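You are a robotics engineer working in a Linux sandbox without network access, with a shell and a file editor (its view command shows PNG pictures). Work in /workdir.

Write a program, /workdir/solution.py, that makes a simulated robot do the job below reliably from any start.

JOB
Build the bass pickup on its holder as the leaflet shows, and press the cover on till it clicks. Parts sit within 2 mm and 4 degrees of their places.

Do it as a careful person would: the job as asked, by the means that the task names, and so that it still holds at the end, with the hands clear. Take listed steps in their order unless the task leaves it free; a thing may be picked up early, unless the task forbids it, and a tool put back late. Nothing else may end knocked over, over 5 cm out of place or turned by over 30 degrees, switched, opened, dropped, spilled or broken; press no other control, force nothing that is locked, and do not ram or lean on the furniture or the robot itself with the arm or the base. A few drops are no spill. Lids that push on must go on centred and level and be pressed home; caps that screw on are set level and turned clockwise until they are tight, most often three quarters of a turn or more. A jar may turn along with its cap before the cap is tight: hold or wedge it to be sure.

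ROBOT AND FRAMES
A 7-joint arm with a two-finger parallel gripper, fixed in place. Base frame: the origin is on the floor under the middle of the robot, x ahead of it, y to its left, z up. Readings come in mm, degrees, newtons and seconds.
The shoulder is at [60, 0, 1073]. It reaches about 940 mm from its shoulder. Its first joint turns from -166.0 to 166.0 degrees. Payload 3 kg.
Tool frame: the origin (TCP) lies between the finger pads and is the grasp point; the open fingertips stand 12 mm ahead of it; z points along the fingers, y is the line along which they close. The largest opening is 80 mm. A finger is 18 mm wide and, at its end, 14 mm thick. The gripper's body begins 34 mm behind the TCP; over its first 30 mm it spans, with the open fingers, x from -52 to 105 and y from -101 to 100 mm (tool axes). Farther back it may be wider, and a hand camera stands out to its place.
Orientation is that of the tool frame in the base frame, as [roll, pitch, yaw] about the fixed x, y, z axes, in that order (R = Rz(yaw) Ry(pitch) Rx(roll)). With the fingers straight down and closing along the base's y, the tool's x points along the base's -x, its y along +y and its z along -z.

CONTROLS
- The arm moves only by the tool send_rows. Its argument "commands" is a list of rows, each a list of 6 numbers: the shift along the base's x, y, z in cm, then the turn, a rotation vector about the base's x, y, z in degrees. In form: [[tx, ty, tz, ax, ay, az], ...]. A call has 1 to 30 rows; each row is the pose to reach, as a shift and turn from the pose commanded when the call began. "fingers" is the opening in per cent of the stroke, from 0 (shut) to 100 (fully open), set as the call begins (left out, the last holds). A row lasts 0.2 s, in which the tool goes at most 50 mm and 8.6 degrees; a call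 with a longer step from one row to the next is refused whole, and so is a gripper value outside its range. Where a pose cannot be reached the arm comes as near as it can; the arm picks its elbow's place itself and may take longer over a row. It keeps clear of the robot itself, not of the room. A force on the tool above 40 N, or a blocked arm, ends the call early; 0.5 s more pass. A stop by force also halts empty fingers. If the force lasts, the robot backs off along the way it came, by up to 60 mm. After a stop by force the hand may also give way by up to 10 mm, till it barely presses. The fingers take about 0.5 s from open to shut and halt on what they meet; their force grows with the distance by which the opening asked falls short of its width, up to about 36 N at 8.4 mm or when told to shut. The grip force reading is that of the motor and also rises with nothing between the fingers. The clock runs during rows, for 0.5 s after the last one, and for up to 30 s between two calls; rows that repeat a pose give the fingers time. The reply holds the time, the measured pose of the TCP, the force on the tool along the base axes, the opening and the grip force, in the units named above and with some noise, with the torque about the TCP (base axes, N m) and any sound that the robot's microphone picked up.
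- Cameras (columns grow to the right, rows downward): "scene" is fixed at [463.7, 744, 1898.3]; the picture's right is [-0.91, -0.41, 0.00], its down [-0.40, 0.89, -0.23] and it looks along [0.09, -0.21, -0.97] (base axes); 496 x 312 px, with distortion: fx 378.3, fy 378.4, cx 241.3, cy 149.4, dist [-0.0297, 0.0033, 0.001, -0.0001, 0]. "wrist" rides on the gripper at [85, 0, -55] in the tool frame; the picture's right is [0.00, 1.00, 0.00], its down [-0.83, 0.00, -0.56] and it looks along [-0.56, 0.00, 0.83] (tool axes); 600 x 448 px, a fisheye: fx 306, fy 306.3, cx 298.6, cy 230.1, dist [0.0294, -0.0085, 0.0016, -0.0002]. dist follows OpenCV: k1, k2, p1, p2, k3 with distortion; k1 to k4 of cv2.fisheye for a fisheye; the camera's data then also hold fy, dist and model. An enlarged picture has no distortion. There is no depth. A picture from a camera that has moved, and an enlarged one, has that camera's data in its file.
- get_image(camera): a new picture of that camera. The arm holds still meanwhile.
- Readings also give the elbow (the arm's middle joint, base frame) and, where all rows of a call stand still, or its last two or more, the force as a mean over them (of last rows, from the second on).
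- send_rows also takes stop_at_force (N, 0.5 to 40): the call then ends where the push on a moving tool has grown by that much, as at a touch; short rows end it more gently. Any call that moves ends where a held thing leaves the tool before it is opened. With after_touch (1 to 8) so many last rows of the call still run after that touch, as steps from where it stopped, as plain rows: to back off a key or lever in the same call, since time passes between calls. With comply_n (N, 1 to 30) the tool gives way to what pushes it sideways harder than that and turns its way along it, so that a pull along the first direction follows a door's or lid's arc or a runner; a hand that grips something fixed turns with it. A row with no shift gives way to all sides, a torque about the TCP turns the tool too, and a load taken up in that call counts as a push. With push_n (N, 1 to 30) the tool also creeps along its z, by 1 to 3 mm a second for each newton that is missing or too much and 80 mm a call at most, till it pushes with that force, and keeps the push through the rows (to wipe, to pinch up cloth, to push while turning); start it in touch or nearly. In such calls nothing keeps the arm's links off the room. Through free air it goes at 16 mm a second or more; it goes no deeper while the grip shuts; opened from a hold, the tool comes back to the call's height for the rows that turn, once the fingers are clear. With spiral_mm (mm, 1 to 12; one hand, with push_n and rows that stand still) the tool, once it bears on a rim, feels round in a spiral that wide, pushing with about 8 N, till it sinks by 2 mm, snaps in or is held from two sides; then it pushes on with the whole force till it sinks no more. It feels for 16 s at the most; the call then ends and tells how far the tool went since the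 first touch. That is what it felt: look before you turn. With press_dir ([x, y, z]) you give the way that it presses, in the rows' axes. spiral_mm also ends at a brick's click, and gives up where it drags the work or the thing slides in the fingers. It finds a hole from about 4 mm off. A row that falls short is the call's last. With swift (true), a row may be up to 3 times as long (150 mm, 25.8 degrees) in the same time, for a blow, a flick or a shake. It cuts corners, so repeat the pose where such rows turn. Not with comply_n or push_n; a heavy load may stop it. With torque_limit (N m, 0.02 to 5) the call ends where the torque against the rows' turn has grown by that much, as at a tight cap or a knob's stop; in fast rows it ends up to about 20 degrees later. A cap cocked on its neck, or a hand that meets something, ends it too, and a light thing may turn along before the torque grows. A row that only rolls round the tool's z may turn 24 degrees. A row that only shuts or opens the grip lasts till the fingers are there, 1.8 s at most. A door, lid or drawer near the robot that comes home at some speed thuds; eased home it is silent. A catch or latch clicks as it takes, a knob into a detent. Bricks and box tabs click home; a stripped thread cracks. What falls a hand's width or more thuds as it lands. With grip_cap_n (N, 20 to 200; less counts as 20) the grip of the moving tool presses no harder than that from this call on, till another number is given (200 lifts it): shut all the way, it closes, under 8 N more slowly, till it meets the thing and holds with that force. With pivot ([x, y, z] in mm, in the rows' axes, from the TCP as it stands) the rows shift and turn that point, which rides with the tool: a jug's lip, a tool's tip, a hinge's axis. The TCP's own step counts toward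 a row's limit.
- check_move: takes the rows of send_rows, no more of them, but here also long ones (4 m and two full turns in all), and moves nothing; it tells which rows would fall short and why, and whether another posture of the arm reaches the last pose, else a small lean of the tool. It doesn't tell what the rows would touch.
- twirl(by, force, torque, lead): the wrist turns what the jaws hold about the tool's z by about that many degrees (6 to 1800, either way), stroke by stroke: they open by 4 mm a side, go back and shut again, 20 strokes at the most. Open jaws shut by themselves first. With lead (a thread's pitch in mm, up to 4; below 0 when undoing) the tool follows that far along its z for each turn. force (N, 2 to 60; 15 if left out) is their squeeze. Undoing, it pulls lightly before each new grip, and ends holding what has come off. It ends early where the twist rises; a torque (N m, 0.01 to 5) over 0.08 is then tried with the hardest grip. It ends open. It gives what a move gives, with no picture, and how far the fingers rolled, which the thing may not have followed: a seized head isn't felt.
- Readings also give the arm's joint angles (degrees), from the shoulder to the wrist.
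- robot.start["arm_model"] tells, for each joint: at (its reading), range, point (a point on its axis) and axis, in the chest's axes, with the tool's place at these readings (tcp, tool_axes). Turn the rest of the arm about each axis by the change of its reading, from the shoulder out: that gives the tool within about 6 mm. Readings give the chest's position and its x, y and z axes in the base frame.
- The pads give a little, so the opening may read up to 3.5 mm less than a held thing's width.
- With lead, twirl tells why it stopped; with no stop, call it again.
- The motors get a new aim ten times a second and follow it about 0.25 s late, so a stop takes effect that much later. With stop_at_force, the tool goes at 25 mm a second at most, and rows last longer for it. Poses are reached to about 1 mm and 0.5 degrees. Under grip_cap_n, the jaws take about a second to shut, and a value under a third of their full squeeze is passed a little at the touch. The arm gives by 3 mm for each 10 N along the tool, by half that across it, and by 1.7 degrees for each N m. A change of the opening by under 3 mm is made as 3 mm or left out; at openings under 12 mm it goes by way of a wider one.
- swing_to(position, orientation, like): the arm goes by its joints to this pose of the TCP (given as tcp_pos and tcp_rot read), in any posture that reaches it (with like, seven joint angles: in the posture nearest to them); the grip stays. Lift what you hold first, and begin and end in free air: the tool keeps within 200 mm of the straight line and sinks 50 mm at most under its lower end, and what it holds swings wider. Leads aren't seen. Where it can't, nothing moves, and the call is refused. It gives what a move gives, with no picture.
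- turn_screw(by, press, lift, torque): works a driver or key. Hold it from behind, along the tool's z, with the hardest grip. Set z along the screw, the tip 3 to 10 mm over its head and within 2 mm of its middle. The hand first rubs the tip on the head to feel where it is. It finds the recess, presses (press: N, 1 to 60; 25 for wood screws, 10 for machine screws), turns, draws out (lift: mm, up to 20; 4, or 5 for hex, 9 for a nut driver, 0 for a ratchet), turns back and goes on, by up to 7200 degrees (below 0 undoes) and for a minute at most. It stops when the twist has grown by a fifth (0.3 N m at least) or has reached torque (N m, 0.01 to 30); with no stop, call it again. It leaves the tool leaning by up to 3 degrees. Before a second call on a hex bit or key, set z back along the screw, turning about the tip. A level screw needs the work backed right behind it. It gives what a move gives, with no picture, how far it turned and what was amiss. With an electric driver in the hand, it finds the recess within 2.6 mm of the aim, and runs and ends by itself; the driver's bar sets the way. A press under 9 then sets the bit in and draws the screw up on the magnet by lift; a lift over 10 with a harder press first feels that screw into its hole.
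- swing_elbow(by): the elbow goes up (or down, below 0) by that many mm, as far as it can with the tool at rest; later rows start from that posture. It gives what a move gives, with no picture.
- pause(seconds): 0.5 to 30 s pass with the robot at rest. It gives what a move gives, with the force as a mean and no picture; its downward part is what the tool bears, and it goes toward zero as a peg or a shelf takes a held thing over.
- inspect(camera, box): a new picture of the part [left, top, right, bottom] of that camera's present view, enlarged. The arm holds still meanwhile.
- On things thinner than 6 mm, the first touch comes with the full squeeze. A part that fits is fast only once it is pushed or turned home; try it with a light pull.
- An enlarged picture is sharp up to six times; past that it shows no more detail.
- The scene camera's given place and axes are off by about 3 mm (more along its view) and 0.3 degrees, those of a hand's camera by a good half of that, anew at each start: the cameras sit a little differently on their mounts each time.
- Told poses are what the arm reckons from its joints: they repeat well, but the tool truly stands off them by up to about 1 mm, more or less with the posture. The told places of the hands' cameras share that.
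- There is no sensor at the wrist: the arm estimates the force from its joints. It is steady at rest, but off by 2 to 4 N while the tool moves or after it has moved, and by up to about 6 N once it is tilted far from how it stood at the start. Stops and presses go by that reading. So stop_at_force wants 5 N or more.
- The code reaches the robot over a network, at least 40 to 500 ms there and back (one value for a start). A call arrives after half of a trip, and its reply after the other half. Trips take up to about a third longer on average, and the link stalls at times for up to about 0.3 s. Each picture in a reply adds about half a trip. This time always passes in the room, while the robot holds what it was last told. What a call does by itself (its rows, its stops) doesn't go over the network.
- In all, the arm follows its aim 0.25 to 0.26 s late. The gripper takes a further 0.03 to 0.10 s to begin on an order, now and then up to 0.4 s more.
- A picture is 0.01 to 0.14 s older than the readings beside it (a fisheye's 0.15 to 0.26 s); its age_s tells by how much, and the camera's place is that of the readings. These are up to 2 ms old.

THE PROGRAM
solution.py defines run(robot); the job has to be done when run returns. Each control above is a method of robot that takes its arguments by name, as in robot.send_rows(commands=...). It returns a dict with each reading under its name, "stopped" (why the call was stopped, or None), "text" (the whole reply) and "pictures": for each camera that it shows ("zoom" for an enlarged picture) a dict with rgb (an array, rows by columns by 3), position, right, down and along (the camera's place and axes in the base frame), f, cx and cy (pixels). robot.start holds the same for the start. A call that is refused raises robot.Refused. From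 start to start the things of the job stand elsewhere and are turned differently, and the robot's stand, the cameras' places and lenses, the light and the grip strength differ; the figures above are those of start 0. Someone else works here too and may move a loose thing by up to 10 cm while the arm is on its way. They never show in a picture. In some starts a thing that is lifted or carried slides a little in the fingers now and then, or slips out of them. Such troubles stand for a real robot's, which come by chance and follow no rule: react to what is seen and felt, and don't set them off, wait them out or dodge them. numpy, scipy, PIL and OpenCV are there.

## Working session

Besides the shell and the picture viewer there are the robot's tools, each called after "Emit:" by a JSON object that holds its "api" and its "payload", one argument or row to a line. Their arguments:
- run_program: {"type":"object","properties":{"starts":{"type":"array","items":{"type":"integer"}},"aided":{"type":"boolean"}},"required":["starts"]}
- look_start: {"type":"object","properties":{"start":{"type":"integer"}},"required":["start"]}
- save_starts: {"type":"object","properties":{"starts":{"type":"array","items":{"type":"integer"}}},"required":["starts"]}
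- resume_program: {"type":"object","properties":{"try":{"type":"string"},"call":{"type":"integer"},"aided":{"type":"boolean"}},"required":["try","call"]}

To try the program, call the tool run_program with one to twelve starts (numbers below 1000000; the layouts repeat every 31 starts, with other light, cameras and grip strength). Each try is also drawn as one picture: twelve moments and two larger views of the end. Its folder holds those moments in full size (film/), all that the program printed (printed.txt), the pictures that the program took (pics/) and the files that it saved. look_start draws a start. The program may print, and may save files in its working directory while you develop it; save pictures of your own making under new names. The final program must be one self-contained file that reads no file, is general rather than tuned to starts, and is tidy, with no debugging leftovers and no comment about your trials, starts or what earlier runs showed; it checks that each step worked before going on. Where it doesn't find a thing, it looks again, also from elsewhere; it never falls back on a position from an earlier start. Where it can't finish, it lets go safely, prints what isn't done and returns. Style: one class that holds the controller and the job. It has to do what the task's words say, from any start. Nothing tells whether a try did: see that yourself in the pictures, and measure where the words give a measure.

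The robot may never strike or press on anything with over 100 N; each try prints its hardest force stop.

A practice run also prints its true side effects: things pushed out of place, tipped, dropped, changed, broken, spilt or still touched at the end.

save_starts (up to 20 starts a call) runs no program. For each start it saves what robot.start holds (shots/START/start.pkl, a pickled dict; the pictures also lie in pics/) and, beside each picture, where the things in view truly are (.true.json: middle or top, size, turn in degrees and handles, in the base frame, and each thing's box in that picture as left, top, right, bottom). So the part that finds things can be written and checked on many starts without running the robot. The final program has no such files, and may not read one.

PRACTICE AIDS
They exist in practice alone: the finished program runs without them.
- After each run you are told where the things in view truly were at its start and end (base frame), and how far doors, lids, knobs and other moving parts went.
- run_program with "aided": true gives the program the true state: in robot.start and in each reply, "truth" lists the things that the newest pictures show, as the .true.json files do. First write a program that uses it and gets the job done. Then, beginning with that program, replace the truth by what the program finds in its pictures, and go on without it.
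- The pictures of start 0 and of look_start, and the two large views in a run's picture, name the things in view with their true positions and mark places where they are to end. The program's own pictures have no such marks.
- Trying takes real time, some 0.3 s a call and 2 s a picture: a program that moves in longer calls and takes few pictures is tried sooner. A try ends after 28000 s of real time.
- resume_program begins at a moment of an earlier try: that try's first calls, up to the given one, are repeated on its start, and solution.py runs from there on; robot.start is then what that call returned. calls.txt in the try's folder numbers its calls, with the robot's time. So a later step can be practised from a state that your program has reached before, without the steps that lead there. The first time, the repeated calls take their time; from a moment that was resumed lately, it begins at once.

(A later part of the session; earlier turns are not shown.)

Emit:
{"api": "run_program", "payload": {
  "starts": [299,297,305,306,307,308,309,310,311,312,313,314],
  "aided": false
}}

```text
start 299: the program ran to its end; ended at 820 s after 366 calls; force stops 1, the hardest at 40 N; side effects: none; picture: runs/060_start299/film.png
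truly, at the start (base frame, mm): pickup baseplate middle [569.0, 404.0, 915.0], turned 20.0 degrees; bar magnet middle [334.0, 426.0, 920.0], turned -142.0 degrees; wound coil middle [631.0, 420.0, 907.0], turned -106.0 degrees; pole piece middle [692.0, 498.0, 909.0], turned 132.0 degrees; pole piece middle [462.0, 460.0, 909.0], turned -151.0 degrees; pole piece middle [424.0, 409.0, 909.0], turned -114.0 degrees; pole piece middle [424.0, 443.0, 905.0], turned -92.0 degrees; pickup cover middle [699.0, 567.0, 912.0], turned 19.0 degrees; leaflet middle [505.0, 258.0, 1033.0], turned 180.0 degrees; pickup parts board middle [365.0, 512.0, 908.0], turned 180.0 degrees
truly, at the end (base frame, mm): pickup baseplate middle [515.0, 512.0, 930.0], turned 0.0 degrees; bar magnet middle [515.0, 513.0, 927.0], turned -180.0 degrees; wound coil middle [515.0, 513.0, 937.0], turned -180.0 degrees; pole piece middle [525.0, 513.0, 940.0], turned 117.0 degrees; pole piece middle [487.0, 512.0, 940.0], turned 135.0 degrees; pole piece middle [543.0, 513.0, 940.0], turned 38.0 degrees; pole piece middle [506.0, 512.0, 940.0], turned -10.0 degrees; pickup cover middle [515.0, 512.0, 936.0], turned 0.0 degrees; pickup parts board middle [365.0, 512.0, 908.0], turned 180.0 degrees; leaflet middle [505.0, 258.0, 1033.0], turned 180.0 degrees; blue bar clamp handle middle [509.0, 659.0, 747.0], turned to -0.0 degrees (shut 0.0, open 360.0); blue bar clamp pad middle [604.0, 659.0, 747.0], slid to -0.0 (shut 0.0, open 25.0); blue bar clamp jaw middle [565.0, 659.0, 734.0], slid to 0.0 (shut 0.0, open 420.0); fret spacing card middle [899.0, 501.0, 902.0], turned 118.0 degrees; blue bar clamp middle [690.0, 659.0, 734.0], turned 180.0 degrees; grey bar clamp handle middle [489.0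, 669.0, 608.0], turned to 0.0 degrees (shut 0.0, open 360.0)
truly, parts that move: outer handscrew handle turns from 0 (shut) to 360 (open) degrees: -0 at the start, -0 to -0 on the way, -0 at the end; blue bar clamp pad slides from 0 (shut) to 25 (open) mm: -0 at the start, -0 to -0 on the way, -0 at the end; blue bar clamp handle turns from 0 (shut) to 360 (open) degrees: -0 at the start, -0 to -0 on the way, -0 at the end; blue bar clamp jaw slides from 0 (shut) to 420 (open) mm: 0 at the start, 0 to 0 on the way, 0 at the end; grey bar clamp handle turns from 0 (shut) to 360 (open) degrees: 0 at the start, 0 to 0 on the way, 0 at the end; grey bar clamp jaw slides from 0 (shut) to 420 (open) mm: 0 at the start, 0 to 0 on the way, 0 at the end; handscrew jaw turns from -12 (shut) to 38 (open) degrees: -0 at the start, -0 to -0 on the way, -0 at the end
Trying again: the pole piece is not where it was.
The pickup is built, and its cover has clicked home.

start 297: the program ran to its end; ended at 696 s after 335 calls; force stops 0; side effects: none; picture: runs/060_start297/film.png
truly, at the start (base frame, mm): pickup baseplate middle [322.0, 367.0, 918.0], turned 169.0 degrees; bar magnet middle [351.0, 629.0, 903.0], turned 161.0 degrees; wound coil middle [88.0, 609.0, 907.0], turned 155.0 degrees; pole piece middle [416.0, 598.0, 909.0], turned -74.0 degrees; pole piece middle [416.0, 458.0, 909.0], turned 49.0 degrees; pole piece middle [301.0, 679.0, 909.0], turned 83.0 degrees; pole piece middle [457.0, 524.0, 909.0], turned -147.0 degrees; pickup cover middle [237.0, 671.0, 912.0], turned 137.0 degrees; pickup parts board middle [431.0, 373.0, 908.0], turned -42.0 degrees
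truly, at the end (base frame, mm): pickup baseplate middle [335.0, 497.0, 930.0], turned 135.0 degrees; wound coil middle [335.0, 498.0, 937.0], turned 135.0 degrees; pole piece middle [355.0, 478.0, 940.0], turned -134.0 degrees; pole piece middle [315.0, 517.0, 940.0], turned 64.0 degrees; pole piece middle [328.0, 504.0, 940.0], turned 56.0 degrees; pole piece middle [342.0, 491.0, 940.0], turned 169.0 degrees; pickup cover middle [335.0, 497.0, 936.0], turned 135.0 degrees; pickup parts board middle [431.0, 373.0, 908.0], turned -42.0 degrees; leaflet middle [521.0, 669.0, 1033.0], turned -45.0 degrees; blue bar clamp handle middle [235.0, 388.0, 747.0], turned to -0.0 degrees (shut 0.0, open 360.0); blue bar clamp pad middle [167.0, 456.0, 747.0], slid to -0.0 (shut 0.0, open 25.0); blue bar clamp jaw middle [195.0, 428.0, 734.0], slid to 0.0 (shut 0.0, open 420.0); fret spacing card middle [71.0, 776.0, 902.0], turned -107.0 degrees; blue bar clamp middle [106.0, 516.0, 734.0], turned -45.0 degrees; grey bar clamp handle middle [242.0, 367.0, 608.0], turned to 0.0 degrees (shut 0.0, open 360.0); outer handscrew handle middle [200.0, 899.0, 926.0], turned to -0.0 degrees (shut 0.0, open 360.0)
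truly, parts that move: blue bar clamp handle turns from 0 (shut) to 360 (open) degrees: -0 at the start, -0 to -0 on the way, -0 at the end; blue bar clamp jaw slides from 0 (shut) to 420 (open) mm: 0 at the start, 0 to 0 on the way, 0 at the end; blue bar clamp pad slides from 0 (shut) to 25 (open) mm: -0 at the start, -0 to -0 on the way, -0 at the end; grey bar clamp handle turns from 0 (shut) to 360 (open) degrees: 0 at the start, 0 to 0 on the way, 0 at the end; grey bar clamp jaw slides from 0 (shut) to 420 (open) mm: 0 at the start, 0 to 0 on the way, 0 at the end; grey bar clamp pad slides from 0 (shut) to 25 (open) mm: 0 at the start, 0 to 0 on the way, 0 at the end; outer handscrew handle turns from 0 (shut) to 360 (open) degrees: -0 at the start, -0 to -0 on the way, -0 at the end; handscrew jaw turns from -12 (shut) to 38 (open) degrees: -0 at the start, -0 to -0 on the way, -0 at the end
The pickup is built, and its cover has clicked home.

start 305: the program ran to its end; ended at 632 s after 307 calls; force stops 0; side effects: none; picture: runs/060_start305/film.png
truly, at the start (base frame, mm): pickup baseplate middle [543.0, 548.0, 911.0], turned 33.0 degrees; bar magnet middle [617.0, 423.0, 903.0], turned 11.0 degrees; wound coil middle [738.0, 410.0, 907.0], turned 154.0 degrees; pole piece middle [450.0, 357.0, 909.0], turned -14.0 degrees; pole piece middle [375.0, 503.0, 918.0], turned 127.0 degrees; pole piece middle [534.0, 348.0, 909.0], turned 159.0 degrees; pole piece middle [597.0, 386.0, 909.0], turned 119.0 degrees; pickup cover middle [692.0, 550.0, 912.0], turned -96.0 degrees; leaflet middle [510.0, 208.0, 1033.0], turned 180.0 degrees
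truly, at the end (base frame, mm): pickup baseplate middle [515.0, 462.0, 930.0], turned 0.0 degrees; bar magnet middle [515.0, 462.0, 927.0], turned 0.0 degrees; wound coil middle [515.0, 463.0, 937.0], turned 180.0 degrees; pole piece middle [506.0, 463.0, 940.0], turned 32.0 degrees; pole piece middle [487.0, 463.0, 940.0], turned 110.0 degrees; pole piece middle [525.0, 463.0, 940.0], turned -160.0 degrees; pole piece middle [543.0, 463.0, 940.0], turned 134.0 degrees; pickup cover middle [515.0, 462.0, 936.0], turned 0.0 degrees; pickup parts board middle [366.0, 456.0, 908.0], turned 178.0 degrees; leaflet middle [510.0, 208.0, 1033.0], turned 180.0 degrees; blue bar clamp handle middle [509.0, 609.0, 747.0], turned to -0.0 degrees (shut 0.0, open 360.0); blue bar clamp pad middle [604.0, 609.0, 747.0], slid to -0.0 (shut 0.0, open 25.0); blue bar clamp jaw middle [565.0, 609.0, 734.0], slid to 0.0 (shut 0.0, open 420.0); fret spacing card middle [899.0, 451.0, 902.0], turned 118.0 degrees; blue bar clamp middle [690.0, 609.0, 734.0], turned 180.0 degrees; grey bar clamp handle middle [489.0, 619.0, 608.0], turned to 0.0 degrees (shut 0.0, open 360.0)
truly, parts that move: blue bar clamp handle turns from 0 (shut) to 360 (open) degrees: -0 at the start, -0 to -0 on the way, -0 at the end; blue bar clamp pad slides from 0 (shut) to 25 (open) mm: -0 at the start, -0 to -0 on the way, -0 at the end; blue bar clamp jaw slides from 0 (shut) to 420 (open) mm: 0 at the start, 0 to 0 on the way, 0 at the end; grey bar clamp handle turns from 0 (shut) to 360 (open) degrees: 0 at the start, 0 to 0 on the way, 0 at the end; grey bar clamp pad slides from 0 (shut) to 25 (open) mm: 0 at the start, 0 to 0 on the way, 0 at the end; grey bar clamp jaw slides from 0 (shut) to 420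 (open) mm: 0 at the start, 0 to 0 on the way, 0 at the end; outer handscrew handle turns from 0 (shut) to 360 (open) degrees: -0 at the start, -0 to -0 on the way, -0 at the end; handscrew jaw turns from -12 (shut) to 38 (open) degrees: -0 at the start, -0 to -0 on the way, -0 at the end
The pickup is built, and its cover has clicked home.

start 306: the program ran to its end; ended at 1085 s after 501 calls; force stops 0; side effects: none; picture: runs/060_start306/film.png
truly, at the start (base frame, mm): pickup baseplate middle [584.0, 430.0, 908.0], turned 179.0 degrees; bar magnet middle [313.0, 420.0, 906.0], turned -57.0 degrees; wound coil middle [729.0, 490.0, 907.0], turned 102.0 degrees; pole piece middle [399.0, 379.0, 909.0], turned -126.0 degrees; pole piece middle [381.0, 554.0, 918.0], turned 92.0 degrees; pole piece middle [403.0, 597.0, 905.0], turned 117.0 degrees; pickup cover middle [768.0, 596.0, 912.0], turned 145.0 degrees; leaflet middle [505.0, 258.0, 1033.0], turned 180.0 degrees
truly, at the end (base frame, mm): pickup baseplate middle [515.0, 512.0, 930.0], turned 180.0 degrees; wound coil middle [516.0, 513.0, 937.0], turned 180.0 degrees; pole piece middle [506.0, 513.0, 940.0], turned -70.0 degrees; pole piece middle [487.0, 512.0, 940.0], turned 81.0 degrees; pole piece middle [526.0, 513.0, 940.0], turned -50.0 degrees; pole piece middle [544.0, 513.0, 940.0], turned 140.0 degrees; pickup cover middle [515.0, 512.0, 936.0], turned -180.0 degrees; pickup parts board middle [356.0, 531.0, 908.0], turned -172.0 degrees; leaflet middle [508.0, 256.0, 1033.0], turned -179.0 degrees; blue bar clamp handle middle [508.0, 659.0, 747.0], turned to -0.0 degrees (shut 0.0, open 360.0); blue bar clamp pad middle [604.0, 659.0, 747.0],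 slid to -0.0 (shut 0.0, open 25.0); blue bar clamp jaw middle [565.0, 660.0, 734.0], slid to 0.0 (shut 0.0, open 420.0); fret spacing card middle [898.0, 501.0, 902.0], turned 118.0 degrees; blue bar clamp middle [690.0, 660.0, 734.0], turned -180.0 degrees; grey bar clamp handle middle [488.0, 669.0, 608.0], turned to 0.0 degrees (shut 0.0, open 360.0); grey bar clamp pad middle [584.0, 669.0, 608.0], slid to 0.0 (shut 0.0, open 25.0)
truly, parts that move: outer handscrew handle turns from 0 (shut) to 360 (open) degrees: -0 at the start, -0 to -0 on the way, -0 at the end; blue bar clamp pad slides from 0 (shut) to 25 (open) mm: -0 at the start, -0 to -0 on the way, -0 at the end; blue bar clamp jaw slides from 0 (shut) to 420 (open) mm: 0 at the start, 0 to 0 on the way, 0 at the end; blue bar clamp handle turns from 0 (shut) to 360 (open) degrees: -0 at the start, -0 to -0 on the way, -0 at the end; handscrew jaw turns from -12 (shut) to 38 (open) degrees: -0 at the start, -0 to -0 on the way, -0 at the end; grey bar clamp pad slides from 0 (shut) to 25 (open) mm: 0 at the start, 0 to 0 on the way, 0 at the end; grey bar clamp handle turns from 0 (shut) to 360 (open) degrees: 0 at the start, 0 to 0 on the way, 0 at the end; grey bar clamp jaw slides from 0 (shut) to 420 (open) mm: 0 at the start, 0 to 0 on the way, 0 at the end
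The pickup is built, and its cover has clicked home.

start 307: the program ran to its end; ended at 775 s after 373 calls; force stops 0; side effects: none; picture: runs/060_start307/film.png
truly, at the start (base frame, mm): pickup baseplate middle [440.0, 680.0, 910.0], turned -169.0 degrees; bar magnet middle [375.0, 529.0, 906.0], turned 87.0 degrees; wound coil middle [625.0, 549.0, 907.0], turned -22.0 degrees; pole piece middle [384.0, 584.0, 909.0], turned 144.0 degrees; pole piece middle [313.0, 501.0, 909.0], turned 39.0 degrees; pole piece middle [556.0, 529.0, 909.0], turned -74.0 degrees; pole piece middle [487.0, 473.0, 909.0], turned -20.0 degrees; pickup cover middle [605.0, 705.0, 912.0], turned 38.0 degrees; leaflet middle [455.0, 358.0, 1033.0], turned 180.0 degrees; pickup parts board middle [315.0, 612.0, 908.0], turned 180.0 degrees
truly, at the end (base frame, mm): pickup baseplate middle [465.0, 612.0, 930.0], turned -180.0 degrees; wound coil middle [465.0, 613.0, 937.0], turned 0.0 degrees; pole piece middle [436.0, 613.0, 940.0], turned 142.0 degrees; pole piece middle [456.0, 613.0, 940.0], turned 131.0 degrees; pole piece middle [493.0, 613.0, 940.0], turned -59.0 degrees; pole piece middle [474.0, 613.0, 940.0], turned 41.0 degrees; pickup cover middle [465.0, 612.0, 936.0], turned 1.0 degrees; pickup parts board middle [315.0, 612.0, 908.0], turned 180.0 degrees; leaflet middle [455.0, 358.0, 1033.0], turned 180.0 degrees; blue bar clamp handle middle [458.0, 759.0, 747.0], turned to -0.0 degrees (shut 0.0, open 360.0); blue bar clamp pad middle [554.0, 759.0, 747.0], slid to -0.0 (shut 0.0, open 25.0); blue bar clamp jaw middle [515.0, 760.0, 734.0], slid to 0.0 (shut 0.0, open 420.0); fret spacing card middle [848.0, 601.0, 902.0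], turned 118.0 degrees; blue bar clamp middle [640.0, 760.0, 734.0], turned -180.0 degrees; grey bar clamp handle middle [438.0, 769.0, 608.0], turned to 0.0 degrees (shut 0.0, open 360.0); outer handscrew handle middle [845.0, 423.0, 926.0], turned to -0.0 degrees (shut 0.0, open 360.0)
truly, parts that move: outer handscrew handle turns from 0 (shut) to 360 (open) degrees: -0 at the start, -0 to -0 on the way, -0 at the end; blue bar clamp pad slides from 0 (shut) to 25 (open) mm: -0 at the start, -0 to -0 on the way, -0 at the end; blue bar clamp handle turns from 0 (shut) to 360 (open) degrees: -0 at the start, -0 to -0 on the way, -0 at the end; blue bar clamp jaw slides from 0 (shut) to 420 (open) mm: 0 at the start, 0 to 0 on the way, 0 at the end; grey bar clamp handle turns from 0 (shut) to 360 (open) degrees: 0 at the start, 0 to 0 on the way, 0 at the end; grey bar clamp jaw slides from 0 (shut) to 420 (open) mm: 0 at the start, 0 to 0 on the way, 0 at the end; handscrew jaw turns from -12 (shut) to 38 (open) degrees: -0 at the start, -0 to -0 on the way, -0 at the end
Trying again: the arm cannot take the planned posture.
The pickup is built, and its cover has clicked home.

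start 308: the program ran to its end; ended at 919 s after 375 calls; force stops 0; side effects: none; picture: runs/060_start308/film.png
truly, at the start (base frame, mm): pickup baseplate middle [537.0, 570.0, 908.0], turned -33.0 degrees; bar magnet middle [401.0, 483.0, 919.0], turned -169.0 degrees; wound coil middle [668.0, 381.0, 907.0], turned -116.0 degrees; pole piece middle [569.0, 410.0, 909.0], turned -123.0 degrees; pole piece middle [596.0, 460.0, 909.0], turned 145.0 degrees; pole piece middle [402.0, 336.0, 909.0], turned 97.0 degrees; pole piece middle [510.0, 350.0, 909.0], turned 66.0 degrees; pickup cover middle [670.0, 544.0, 912.0], turned -52.0 degrees; pickup parts board middle [359.0, 480.0, 908.0], turned -179.0 degrees
truly, at the end (base frame, mm): pickup baseplate middle [515.0, 462.0, 930.0], turned 0.0 degrees; wound coil middle [515.0, 462.0, 937.0], turned -180.0 degrees; pole piece middle [487.0, 462.0, 940.0], turned -33.0 degrees; pole piece middle [543.0, 463.0, 940.0], turned 139.0 degrees; pole piece middle [506.0, 462.0, 940.0], turned 59.0 degrees; pole piece middle [524.0, 462.0, 940.0], turned 19.0 degrees; pickup cover middle [515.0, 462.0, 936.0], turned 0.0 degrees; pickup parts board middle [359.0, 478.0, 908.0], turned -179.0 degrees; leaflet middle [505.0, 208.0, 1033.0], turned 180.0 degrees; blue bar clamp handle middle [509.0, 609.0, 747.0], turned to -0.0 degrees (shut 0.0, open 360.0); blue bar clamp pad middle [604.0, 609.0, 747.0], slid to -0.0 (shut 0.0, open 25.0); blue bar clamp jaw middle [565.0, 609.0, 734.0], slid to 0.0 (shut 0.0, open 420.0); fret spacing card middle [899.0, 451.0, 902.0], turned 118.0 degrees; blue bar clamp middle [690.0, 609.0, 734.0], turned 180.0 degrees; grey bar clamp handle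 middle [489.0, 619.0, 608.0], turned to 0.0 degrees (shut 0.0, open 360.0); outer handscrew handle middle [895.0, 273.0, 926.0], turned to -0.0 degrees (shut 0.0, open 360.0)
truly, parts that move: blue bar clamp handle turns from 0 (shut) to 360 (open) degrees: -0 at the start, -0 to -0 on the way, -0 at the end; blue bar clamp pad slides from 0 (shut) to 25 (open) mm: -0 at the start, -0 to -0 on the way, -0 at the end; blue bar clamp jaw slides from 0 (shut) to 420 (open) mm: 0 at the start, 0 to 0 on the way, 0 at the end; grey bar clamp handle turns from 0 (shut) to 360 (open) degrees: 0 at the start, 0 to 0 on the way, 0 at the end; grey bar clamp jaw slides from 0 (shut) to 420 (open) mm: 0 at the start, 0 to 0 on the way, 0 at the end; grey bar clamp pad slides from 0 (shut) to 25 (open) mm: 0 at the start, 0 to 0 on the way, 0 at the end; outer handscrew handle turns from 0 (shut) to 360 (open) degrees: -0 at the start, -0 to -0 on the way, -0 at the end; handscrew jaw turns from -12 (shut) to 38 (open) degrees: -0 at the start, -0 to -0 on the way, -0 at the end
Trying again: the part slipped out of the fingers.
The pickup is built, and its cover has clicked home.

start 309: the program ran to its end; ended at 683 s after 331 calls; force stops 0; side effects: none; picture: runs/060_start309/film.png
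truly, at the start (base frame, mm): pickup baseplate middle [349.0, 650.0, 921.0], turned -143.0 degrees; bar magnet middle [479.0, 705.0, 903.0], turned 18.0 degrees; wound coil middle [489.0, 525.0, 907.0], turned -140.0 degrees; pole piece middle [626.0, 502.0, 909.0], turned -89.0 degrees; pole piece middle [381.0, 562.0, 909.0], turned -108.0 degrees; pole piece middle [593.0, 479.0, 909.0], turned 78.0 degrees; pickup cover middle [674.0, 622.0, 912.0], turned 28.0 degrees; leaflet middle [456.0, 356.0, 1033.0], turned -179.0 degrees; pickup parts board middle [308.0, 617.0, 908.0], turned 178.0 degrees
truly, at the end (base frame, mm): pickup baseplate middle [465.0, 612.0, 930.0], turned -180.0 degrees; bar magnet middle [466.0, 612.0, 927.0], turned 0.0 degrees; wound coil middle [466.0, 612.0, 937.0], turned -180.0 degrees; pole piece middle [457.0, 612.0, 940.0], turned -46.0 degrees; pole piece middle [494.0, 612.0, 940.0], turned 72.0 degrees; pole piece middle [438.0, 612.0, 940.0], turned 139.0 degrees; pole piece middle [475.0, 612.0, 940.0], turned 71.0 degrees; pickup cover middle [465.0, 612.0, 936.0], turned 0.0 degrees; pickup parts board middle [308.0, 617.0, 908.0], turned 178.0 degrees; leaflet middle [456.0, 356.0, 1033.0], turned -179.0 degrees; blue bar clamp handle middle [458.0, 759.0, 747.0], turned to -0.0 degrees (shut 0.0, open 360.0); blue bar clamp pad middle [554.0, 759.0, 747.0], slid to -0.0 (shut 0.0, open 25.0); blue bar clamp jaw middle [515.0, 760.0, 734.0], slid to 0.0 (shut 0.0, open 420.0); fret spacing card middle [848.0, 601.0, 902.0], turned 118.0 degrees; blue bar clamp middle [640.0, 760.0, 734.0], turned -180.0 degrees; grey bar clamp handle middle [438.0, 769.0, 608.0], turned to 0.0 degrees (shut 0.0, open 360.0)
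truly, parts that move: blue bar clamp handle turns from 0 (shut) to 360 (open) degrees: -0 at the start, -0 to -0 on the way, -0 at the end; blue bar clamp pad slides from 0 (shut) to 25 (open) mm: -0 at the start, -0 to -0 on the way, -0 at the end; blue bar clamp jaw slides from 0 (shut) to 420 (open) mm: 0 at the start, 0 to 0 on the way, 0 at the end; grey bar clamp handle turns from 0 (shut) to 360 (open) degrees: 0 at the start, 0 to 0 on the way, 0 at the end; grey bar clamp jaw slides from 0 (shut) to 420 (open) mm: 0 at the start, 0 to 0 on the way, 0 at the end; outer handscrew handle turns from 0 (shut) to 360 (open) degrees: -0 at the start, -0 to -0 on the way, -0 at the end; red bar clamp handle turns from 0 (shut) to 360 (open) degrees: -0 at the start, -0 to -0 on the way, -0 at the end; handscrew jaw turns from -12 (shut) to 38 (open) degrees: -0 at the start, -0 to -0 on the way, -0 at the end
Trying again: the magnet is not where it was.
The pickup is built, and its cover has clicked home.

start 310: the program ran to its end; ended at 831 s after 357 calls; force stops 1, the hardest at 40 N; side effects: none; picture: runs/060_start310/film.png
truly, at the start (base frame, mm): pickup baseplate middle [411.0, 430.0, 925.0], turned -70.0 degrees; bar magnet middle [650.0, 438.0, 903.0], turned -113.0 degrees; wound coil middle [713.0, 399.0, 907.0], turned -5.0 degrees; pole piece middle [546.0, 416.0, 909.0], turned 153.0 degrees; pole piece middle [566.0, 560.0, 915.0], turned -12.0 degrees; pole piece middle [479.0, 411.0, 909.0], turned 117.0 degrees; pole piece middle [470.0, 560.0, 909.0], turned -60.0 degrees; pickup cover middle [720.0, 517.0, 912.0], turned 18.0 degrees; leaflet middle [555.0, 258.0, 1033.0], turned 180.0 degrees; pickup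 parts board middle [415.0, 512.0, 908.0], turned 180.0 degrees
truly, at the end (base frame, mm): pickup baseplate middle [565.0, 513.0, 930.0], turned 0.0 degrees; bar magnet middle [565.0, 513.0, 927.0], turned 180.0 degrees; wound coil middle [565.0, 513.0, 937.0], turned 0.0 degrees; pole piece middle [536.0, 513.0, 940.0], turned -177.0 degrees; pole piece middle [575.0, 513.0, 940.0], turned -110.0 degrees; pole piece middle [556.0, 512.0, 940.0], turned 147.0 degrees; pole piece middle [593.0, 512.0, 940.0], turned -27.0 degrees; pickup cover middle [565.0, 513.0, 936.0], turned 0.0 degrees; pickup parts board middle [415.0, 512.0, 908.0], turned -180.0 degrees; leaflet middle [555.0, 258.0, 1033.0], turned 180.0 degrees; blue bar clamp handle middle [558.0, 659.0, 747.0], turned to -0.0 degrees (shut 0.0, open 360.0); blue bar clamp pad middle [654.0, 659.0, 747.0], slid to -0.0 (shut 0.0, open 25.0); blue bar clamp jaw middle [615.0, 660.0, 734.0], slid to 0.0 (shut 0.0, open 420.0); fret spacing card middle [948.0, 501.0, 902.0], turned 118.0 degrees; blue bar clamp middle [740.0, 660.0, 734.0], turned -180.0 degrees; grey bar clamp handle middle [538.0, 669.0, 608.0], turned to 0.0 degrees (shut 0.0, open 360.0)
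truly, parts that move: blue bar clamp handle turns from 0 (shut) to 360 (open) degrees: -0 at the start, -0 to -0 on the way, -0 at the end; blue bar clamp jaw slides from 0 (shut) to 420 (open) mm: 0 at the start, 0 to 0 on the way, 0 at the end; blue bar clamp pad slides from 0 (shut) to 25 (open) mm: -0 at the start, -0 to -0 on the way, -0 at the end; grey bar clamp handle turns from 0 (shut) to 360 (open) degrees: 0 at the start, 0 to 0 on the way, 0 at the end; grey bar clamp jaw slides from 0 (shut) to 420 (open) mm: 0 at the start, 0 to 0 on the way, 0 at the end; outer handscrew handle turns from 0 (shut) to 360 (open) degrees: -0 at the start, -0 to -0 on the way, -0 at the end; handscrew jaw turns from -12 (shut) to 38 (open) degrees: -0 at the start, -0 to -0 on the way, -0 at the end
Trying again: the pole piece is not where it was.
The pickup is built, and its cover has clicked home.

start 311: the program ran to its end; ended at 744 s after 304 calls; force stops 0; side effects: none; picture: runs/060_start311/film.png
truly, at the start (base frame, mm): pickup baseplate middle [640.0, 168.0, 925.0], turned -4.0 degrees; bar magnet middle [718.0, 121.0, 903.0], turned 47.0 degrees; wound coil middle [762.0, 94.0, 907.0], turned -104.0 degrees; pole piece middle [593.0, -8.0, 909.0], turned -99.0 degrees; pole piece middle [602.0, 47.0, 909.0], turned 61.0 degrees; pole piece middle [619.0, 25.0, 909.0], turned 66.0 degrees; pole piece middle [679.0, -14.0, 909.0], turned -52.0 degrees; pickup cover middle [779.0, -94.0, 912.0], turned 146.0 degrees; leaflet middle [542.0, -162.0, 1033.0], turned 138.0 degrees; pickup parts board middle [578.0, 142.0, 908.0], turned 130.0 degrees
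truly, at the end (base frame, mm): pickup baseplate middle [691.0, 33.0, 930.0], turned -45.0 degrees; wound coil middle [692.0, 33.0, 937.0], turned -45.0 degrees; pole piece middle [685.0, 40.0, 940.0], turned -55.0 degrees; pole piece middle [671.0, 53.0, 940.0], turned 46.0 degrees; pole piece middle [712.0, 13.0, 940.0], turned 145.0 degrees; pole piece middle [699.0, 26.0, 940.0], turned -143.0 degrees; pickup cover middle [691.0, 33.0, 936.0], turned 134.0 degrees; pickup parts board middle [578.0, 142.0, 908.0], turned 130.0 degrees; leaflet middle [542.0, -162.0, 1033.0], turned 138.0 degrees; blue bar clamp handle middle [790.0, 142.0, 747.0], turned to -0.0 degrees (shut 0.0, open 360.0); blue bar clamp pad middle [858.0, 74.0, 747.0], slid to -0.0 (shut 0.0, open 25.0); blue bar clamp jaw middle [831.0, 102.0, 734.0], slid to 0.0 (shut 0.0, open 420.0); fret spacing card middle [954.0, -246.0, 902.0], turned 73.0 degrees; blue bar clamp middle [919.0, 14.0, 734.0], turned 135.0 degrees; grey bar clamp handle middle [783.0, 163.0, 608.0], turned to 0.0 degrees (shut 0.0, open 360.0); grey bar clamp pad middle [851.0, 96.0, 608.0], slid to 0.0 (shut 0.0, open 25.0)
truly, parts that move: blue bar clamp handle turns from 0 (shut) to 360 (open) degrees: -0 at the start, -0 to -0 on the way, -0 at the end; blue bar clamp pad slides from 0 (shut) to 25 (open) mm: -0 at the start, -0 to -0 on the way, -0 at the end; blue bar clamp jaw slides from 0 (shut) to 420 (open) mm: 0 at the start, 0 to 0 on the way, 0 at the end; grey bar clamp handle turns from 0 (shut) to 360 (open) degrees: 0 at the start, 0 to 0 on the way, 0 at the end; grey bar clamp jaw slides from 0 (shut) to 420 (open) mm: 0 at the start, 0 to 0 on the way, 0 at the end; grey bar clamp pad slides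 from 0 (shut) to 25 (open) mm: 0 at the start, 0 to 0 on the way, 0 at the end; outer handscrew handle turns from 0 (shut) to 360 (open) degrees: -0 at the start, -0 to -0 on the way, -0 at the end; handscrew jaw turns from -12 (shut) to 38 (open) degrees: -0 at the start, -0 to -0 on the way, -0 at the end
The pickup is built, and its cover has clicked home.

start 312: the program ran to its end; ended at 731 s after 341 calls; force stops 0; side effects: none; picture: runs/060_start312/film.png
truly, at the start (base frame, mm): pickup baseplate middle [460.0, 558.0, 920.0], turned 162.0 degrees; bar magnet middle [499.0, 375.0, 903.0], turned -131.0 degrees; wound coil middle [515.0, 569.0, 907.0], turned -73.0 degrees; pole piece middle [378.0, 442.0, 918.0], turned 156.0 degrees; pole piece middle [377.0, 335.0, 909.0], turned -69.0 degrees; pickup cover middle [665.0, 424.0, 912.0], turned -90.0 degrees
truly, at the end (base frame, mm): pickup baseplate middle [515.0, 462.0, 930.0], turned 180.0 degrees; wound coil middle [516.0, 462.0, 937.0], turned 0.0 degrees; pole piece middle [544.0, 463.0, 940.0], turned 140.0 degrees; pole piece middle [525.0, 463.0, 940.0], turned -130.0 degrees; pole piece middle [487.0, 463.0, 940.0], turned 140.0 degrees; pole piece middle [506.0, 462.0, 940.0], turned -131.0 degrees; pickup cover middle [515.0, 462.0, 936.0], turned 0.0 degrees; pickup parts board middle [376.0, 471.0, 908.0], turned 171.0 degrees; leaflet middle [501.0, 209.0, 1033.0], turned -178.0 degrees; blue bar clamp handle middle [508.0, 609.0, 747.0], turned to -0.0 degrees (shut 0.0, open 360.0); blue bar clamp pad middle [604.0, 609.0, 747.0], slid to -0.0 (shut 0.0, open 25.0); blue bar clamp jaw middle [565.0, 610.0, 734.0], slid to 0.0 (shut 0.0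, open 420.0); fret spacing card middle [898.0, 451.0, 902.0], turned 118.0 degrees; blue bar clamp middle [690.0, 610.0, 734.0], turned -180.0 degrees; grey bar clamp handle middle [488.0, 619.0, 608.0], turned to 0.0 degrees (shut 0.0, open 360.0); grey bar clamp pad middle [584.0, 619.0, 608.0], slid to 0.0 (shut 0.0, open 25.0)
truly, parts that move: blue bar clamp handle turns from 0 (shut) to 360 (open) degrees: -0 at the start, -0 to -0 on the way, -0 at the end; blue bar clamp jaw slides from 0 (shut) to 420 (open) mm: 0 at the start, 0 to 0 on the way, 0 at the end; blue bar clamp pad slides from 0 (shut) to 25 (open) mm: -0 at the start, -0 to -0 on the way, -0 at the end; grey bar clamp handle turns from 0 (shut) to 360 (open) degrees: 0 at the start, 0 to 0 on the way, 0 at the end; grey bar clamp pad slides from 0 (shut) to 25 (open) mm: 0 at the start, 0 to 0 on the way, 0 at the end; grey bar clamp jaw slides from 0 (shut) to 420 (open) mm: 0 at the start, 0 to 0 on the way, 0 at the end; outer handscrew handle turns from 0 (shut) to 360 (open) degrees: -0 at the start, -0 to -0 on the way, -0 at the end; handscrew jaw turns from -12 (shut) to 38 (open) degrees: -0 at the start, -0 to -0 on the way, -0 at the end
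Trying again: the part slipped out of the fingers.
The pickup is built, and its cover has clicked home.

start 313: the program ran to its end; ended at 714 s after 330 calls; force stops 0; side effects: none; picture: runs/060_start313/film.png
truly, at the start (base frame, mm): pickup baseplate middle [311.0, 563.0, 919.0], turned 24.0 degrees; bar magnet middle [492.0, 537.0, 903.0], turned -175.0 degrees; wound coil middle [622.0, 491.0, 907.0], turned -22.0 degrees; pole piece middle [616.0, 403.0, 909.0], turned -10.0 degrees; pole piece middle [558.0, 438.0, 909.0], turned -63.0 degrees; pole piece middle [413.0, 328.0, 909.0], turned 111.0 degrees; pole piece middle [472.0, 343.0, 909.0], turned 115.0 degrees; pickup cover middle [722.0, 366.0, 912.0], turned 172.0 degrees; leaflet middle [455.0, 208.0, 1033.0], turned 180.0 degrees
truly, at the end (base frame, mm): pickup baseplate middle [466.0, 462.0, 930.0], turned 0.0 degrees; wound coil middle [466.0, 462.0, 937.0], turned 0.0 degrees; pole piece middle [476.0, 462.0, 940.0], turned 5.0 degrees; pole piece middle [495.0, 462.0, 940.0], turned -77.0 degrees; pole piece middle [438.0, 462.0, 940.0], turned 171.0 degrees; pole piece middle [456.0, 462.0, 940.0], turned 160.0 degrees; pickup cover middle [466.0, 462.0, 936.0], turned -180.0 degrees; pickup parts board middle [326.0, 468.0, 908.0], turned -174.0 degrees; leaflet middle [455.0, 208.0, 1033.0], turned 180.0 degrees; blue bar clamp handle middle [458.0, 609.0, 747.0], turned to -0.0 degrees (shut 0.0, open 360.0); blue bar clamp pad middle [554.0, 609.0, 747.0], slid to -0.0 (shut 0.0, open 25.0); blue bar clamp jaw middle [515.0, 610.0, 734.0], slid to 0.0 (shut 0.0, open 420.0); fret spacing card middle [848.0, 451.0, 902.0], turned 118.0 degrees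; blue bar clamp middle [640.0, 610.0, 734.0], turned -180.0 degrees; grey bar clamp handle middle [438.0, 619.0, 608.0], turned to 0.0 degrees (shut 0.0, open 360.0); grey bar clamp pad middle [534.0, 619.0, 608.0], slid to 0.0 (shut 0.0, open 25.0)
truly, parts that move: blue bar clamp handle turns from 0 (shut) to 360 (open) degrees: -0 at the start, -0 to -0 on the way, -0 at the end; blue bar clamp pad slides from 0 (shut) to 25 (open) mm: -0 at the start, -0 to -0 on the way, -0 at the end; blue bar clamp jaw slides from 0 (shut) to 420 (open) mm: 0 at the start, 0 to 0 on the way, 0 at the end; grey bar clamp handle turns from 0 (shut) to 360 (open) degrees: 0 at the start, 0 to 0 on the way, 0 at the end; grey bar clamp jaw slides from 0 (shut) to 420 (open) mm: 0 at the start, 0 to 0 on the way, 0 at the end; grey bar clamp pad slides from 0 (shut) to 25 (open) mm: 0 at the start, 0 to 0 on the way, 0 at the end; outer handscrew handle turns from 0 (shut) to 360 (open) degrees: -0 at the start, -0 to -0 on the way, -0 at the end; handscrew jaw turns from -12 (shut) to 38 (open) degrees: -0 at the start, -0 to -0 on the way, -0 at the end
Trying again: the coil has been moved.
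The pickup is built, and its cover has clicked home.

start 314: the program ran to its end; ended at 775 s after 341 calls; force stops 0; side effects: none; picture: runs/060_start314/film.png
truly, at the start (base frame, mm): pickup baseplate middle [566.0, 381.0, 911.0], turned 145.0 degrees; bar magnet middle [589.0, 539.0, 903.0], turned -176.0 degrees; wound coil middle [764.0, 367.0, 907.0], turned -97.0 degrees; pole piece middle [374.0, 475.0, 918.0], turned 96.0 degrees; pole piece middle [472.0, 414.0, 909.0], turned -9.0 degrees; pole piece middle [355.0, 531.0, 918.0], turned -108.0 degrees; pole piece middle [477.0, 512.0, 909.0], turned -145.0 degrees; pickup cover middle [728.0, 459.0, 912.0], turned -161.0 degrees; pickup parts board middle [372.0, 427.0, 908.0], turned 177.0 degrees; leaflet middle [505.0, 208.0, 1033.0], turned 180.0 degrees
truly, at the end (base frame, mm): pickup baseplate middle [516.0, 462.0, 930.0], turned 180.0 degrees; wound coil middle [516.0, 462.0, 937.0], turned 180.0 degrees; pole piece middle [506.0, 462.0, 940.0], turned 80.0 degrees; pole piece middle [487.0, 462.0, 940.0], turned -101.0 degrees; pole piece middle [525.0, 462.0, 940.0], turned -124.0 degrees; pole piece middle [544.0, 462.0, 940.0], turned 127.0 degrees; pickup cover middle [516.0, 462.0, 936.0], turned 180.0 degrees; pickup parts board middle [372.0, 427.0, 908.0], turned 177.0 degrees; leaflet middle [505.0, 208.0, 1033.0], turned 180.0 degrees; blue bar clamp handle middle [509.0, 609.0, 747.0], turned to -0.0 degrees (shut 0.0, open 360.0); blue bar clamp pad middle [604.0, 609.0, 747.0], slid to -0.0 (shut 0.0, open 25.0); blue bar clamp jaw middle [565.0, 609.0, 734.0], slid to 0.0 (shut 0.0, open 420.0); fret spacing card middle [899.0, 451.0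, 902.0], turned 118.0 degrees; blue bar clamp middle [690.0, 609.0, 734.0], turned 180.0 degrees; grey bar clamp handle middle [489.0, 619.0, 608.0], turned to 0.0 degrees (shut 0.0, open 360.0); grey bar clamp pad middle [584.0, 619.0, 608.0], slid to 0.0 (shut 0.0, open 25.0)
truly, parts that move: blue bar clamp pad slides from 0 (shut) to 25 (open) mm: -0 at the start, -0 to -0 on the way, -0 at the end; blue bar clamp handle turns from 0 (shut) to 360 (open) degrees: -0 at the start, -0 to -0 on the way, -0 at the end; blue bar clamp jaw slides from 0 (shut) to 420 (open) mm: 0 at the start, 0 to 0 on the way, 0 at the end; outer handscrew handle turns from 0 (shut) to 360 (open) degrees: -0 at the start, -0 to -0 on the way, -0 at the end; grey bar clamp handle turns from 0 (shut) to 360 (open) degrees: 0 at the start, 0 to 0 on the way, 0 at the end; grey bar clamp pad slides from 0 (shut) to 25 (open) mm: 0 at the start, 0 to 0 on the way, 0 at the end; grey bar clamp jaw slides from 0 (shut) to 420 (open) mm: 0 at the start, 0 to 0 on the way, 0 at the end; handscrew jaw turns from -12 (shut) to 38 (open) degrees: -0 at the start, -0 to -0 on the way, -0 at the end
The pickup is built, and its cover has clicked home.
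```

```bash
cd /workdir; cmp solution.py tmp/solution_060.py && echo same; ls runs/060_start310 runs/060_start310/film | head -40; head -5 runs/060_start310/calls.txt | cut -c1-300; for s in 299 297 305 306 307 308 309 310 311 312 313 314; do echo "== $s"; cat runs/060_start$s/printed.txt; grep -n -i -E "stop|heard|left the tool|leant" runs/060_start$s/calls.txt | grep -v -i "stop_at_force" | cut -c1-260 | head -8; done
```

```text
same
runs/060_start310:
calls.txt
film
film.png
pics
printed.txt
solution.py

runs/060_start310/film:
00_0s.png
01_25s.png
02_49s.png
03_100s.png
04_130s.png
05_180s.png
06_260s.png
07_335s.png
08_427s.png
09_545s.png
10_678s.png
11_831s.png
1 0.9 s send_rows
2 2.4 s send_rows
3 4.3 s swing_to
4 6.1 s swing_to
5 7.9 s swing_to
== 299
Trying again: the pole piece is not where it was.
The pickup is built, and its cover has clicked home.
== 297
The pickup is built, and its cover has clicked home.
== 305
The pickup is built, and its cover has clicked home.
== 306
The pickup is built, and its cover has clicked home.
== 307
Trying again: the arm cannot take the planned posture.
The pickup is built, and its cover has clicked home.
== 308
Trying again: the part slipped out of the fingers.
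The pickup is built, and its cover has clicked home.
== 309
Trying again: the magnet is not where it was.
The pickup is built, and its cover has clicked home.
== 310
Trying again: the pole piece is not where it was.
The pickup is built, and its cover has clicked home.
== 311
The pickup is built, and its cover has clicked home.
== 312
Trying again: the part slipped out of the fingers.
The pickup is built, and its cover has clicked home.
== 313
Trying again: the coil has been moved.
The pickup is built, and its cover has clicked home.
== 314
The pickup is built, and its cover has clicked home.
```

View /workdir/runs/060_start310/film.png

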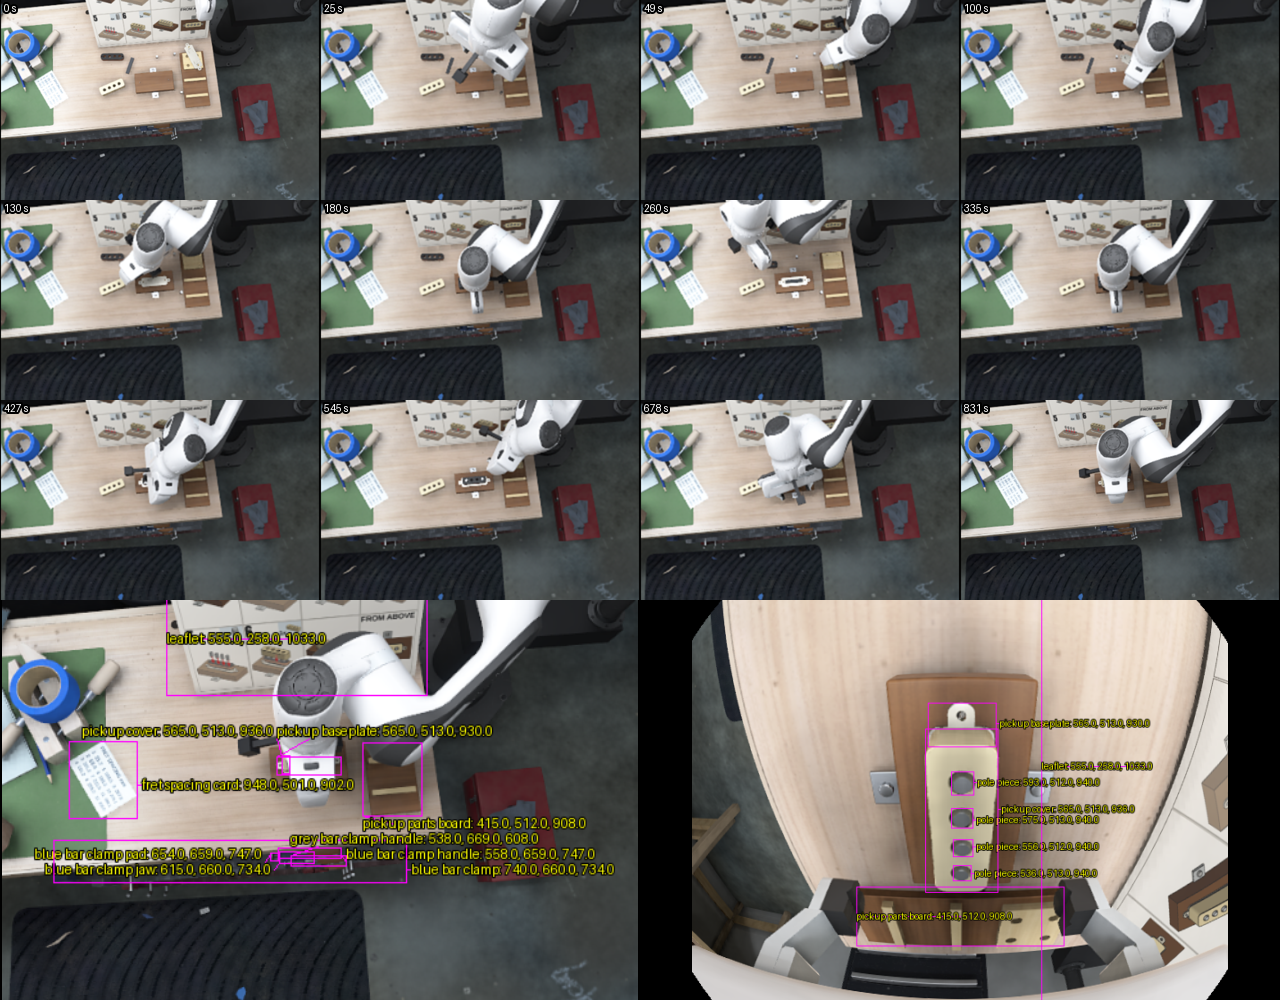

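```bash
cd /workdir; python - <<'E'
from PIL import Image, ImageDraw
S=[299,297,305,306,307,308,309,310,311,312,313,314]
M=Image.new('RGB',(4*400,3*400))
for k,s in enumerate(S):
    im=Image.open(f'runs/060_start{s}/film.png').convert('RGB').crop((760,600,1160,1000))
    ImageDraw.Draw(im).text((5,5),str(s),fill=(255,0,0))
    M.paste(im,(k%4*400,k//4*400))
M.save('tmp/ends_060.png')
E
for s in 299 310 305; do echo == $s; tail -9 runs/060_start$s/calls.txt; done; cmp runs/060_start314/solution.py solution.py && echo "file is the one that ran"
```

```text
== 299
358 806.0 s send_rows
359 807.2 s pause
360 807.4 s inspect
361 810.1 s send_rows
362 811.8 s swing_to
363 812.7 s send_rows
364 816.8 s send_rows
365 818.4 s send_rows
366 819.9 s send_rows
== 310
349 816.4 s send_rows
350 817.7 s pause
351 817.9 s inspect
352 821.0 s send_rows
353 822.8 s swing_to
354 823.8 s send_rows
355 828.1 s send_rows
356 829.7 s send_rows
357 831.2 s send_rows
== 305
299 614.6 s pause
300 614.6 s inspect
301 617.7 s send_rows
302 621.8 s swing_to
303 623.3 s swing_to
304 624.0 s send_rows
305 629.3 s send_rows
306 630.6 s send_rows
307 632.0 s send_rows
file is the one that ran
```

View /workdir/tmp/ends_060.png

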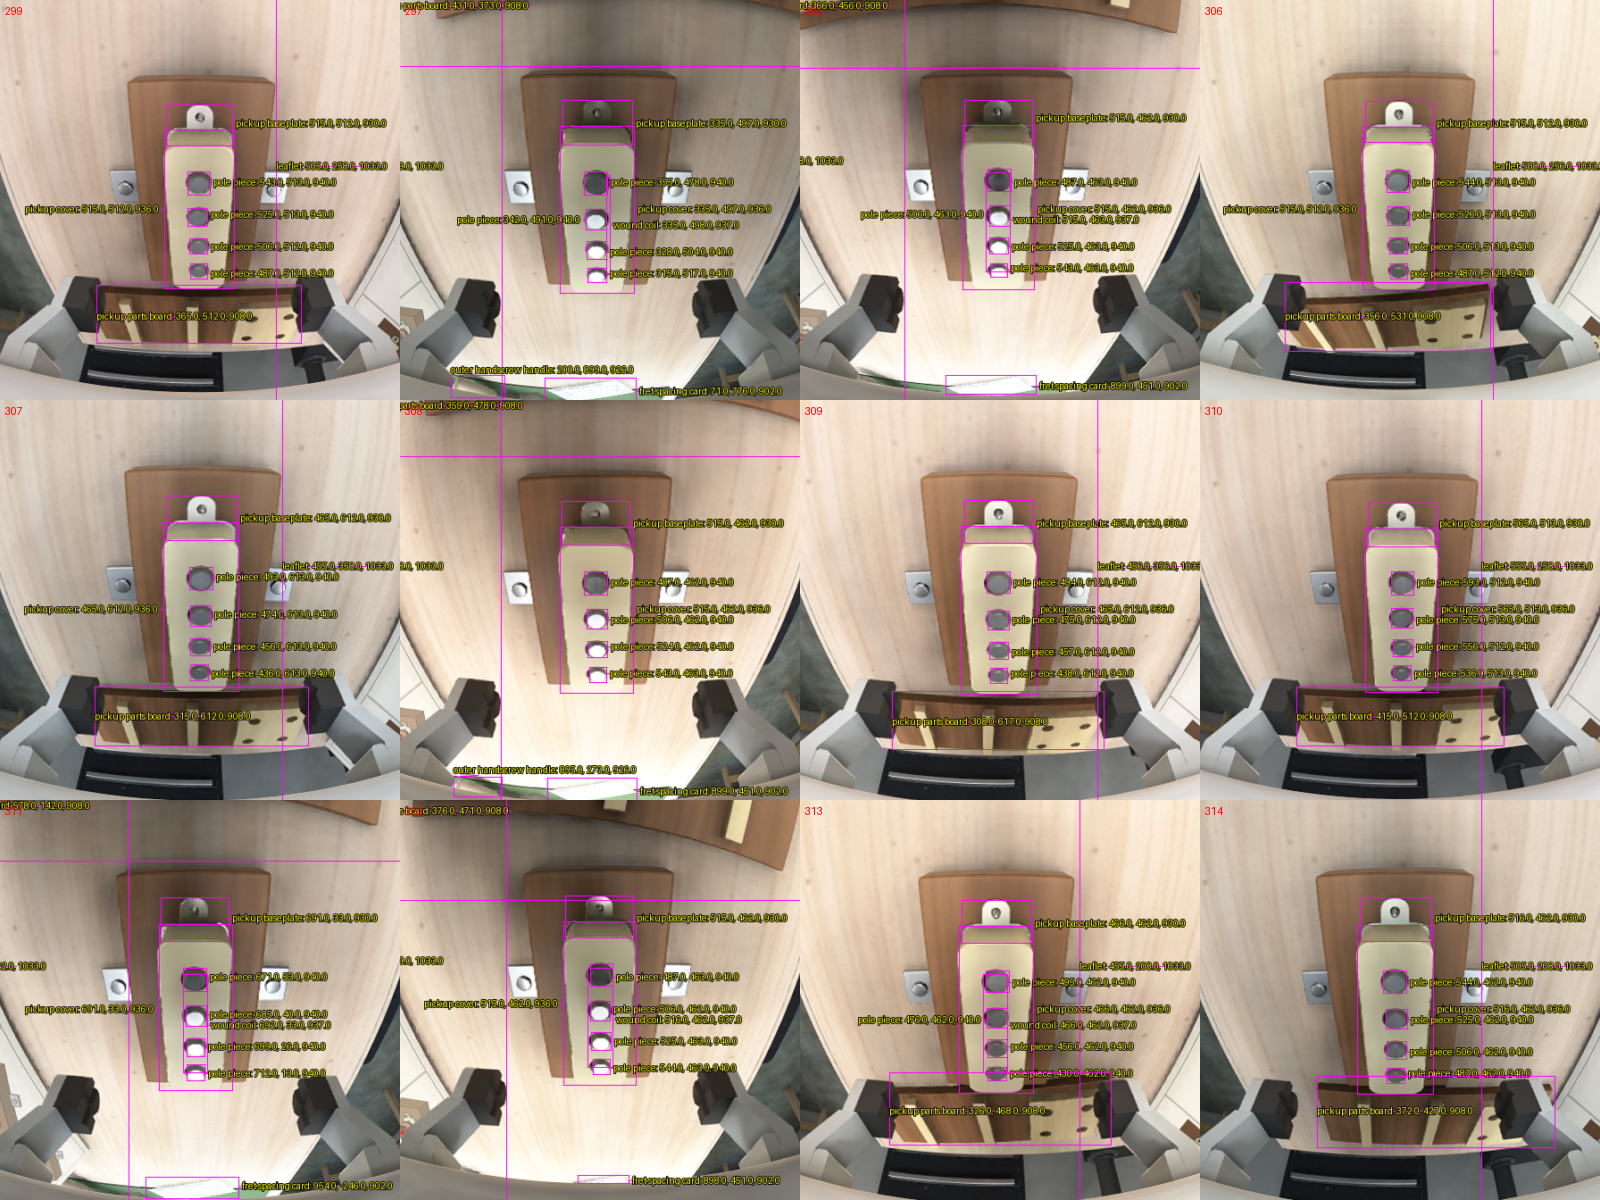

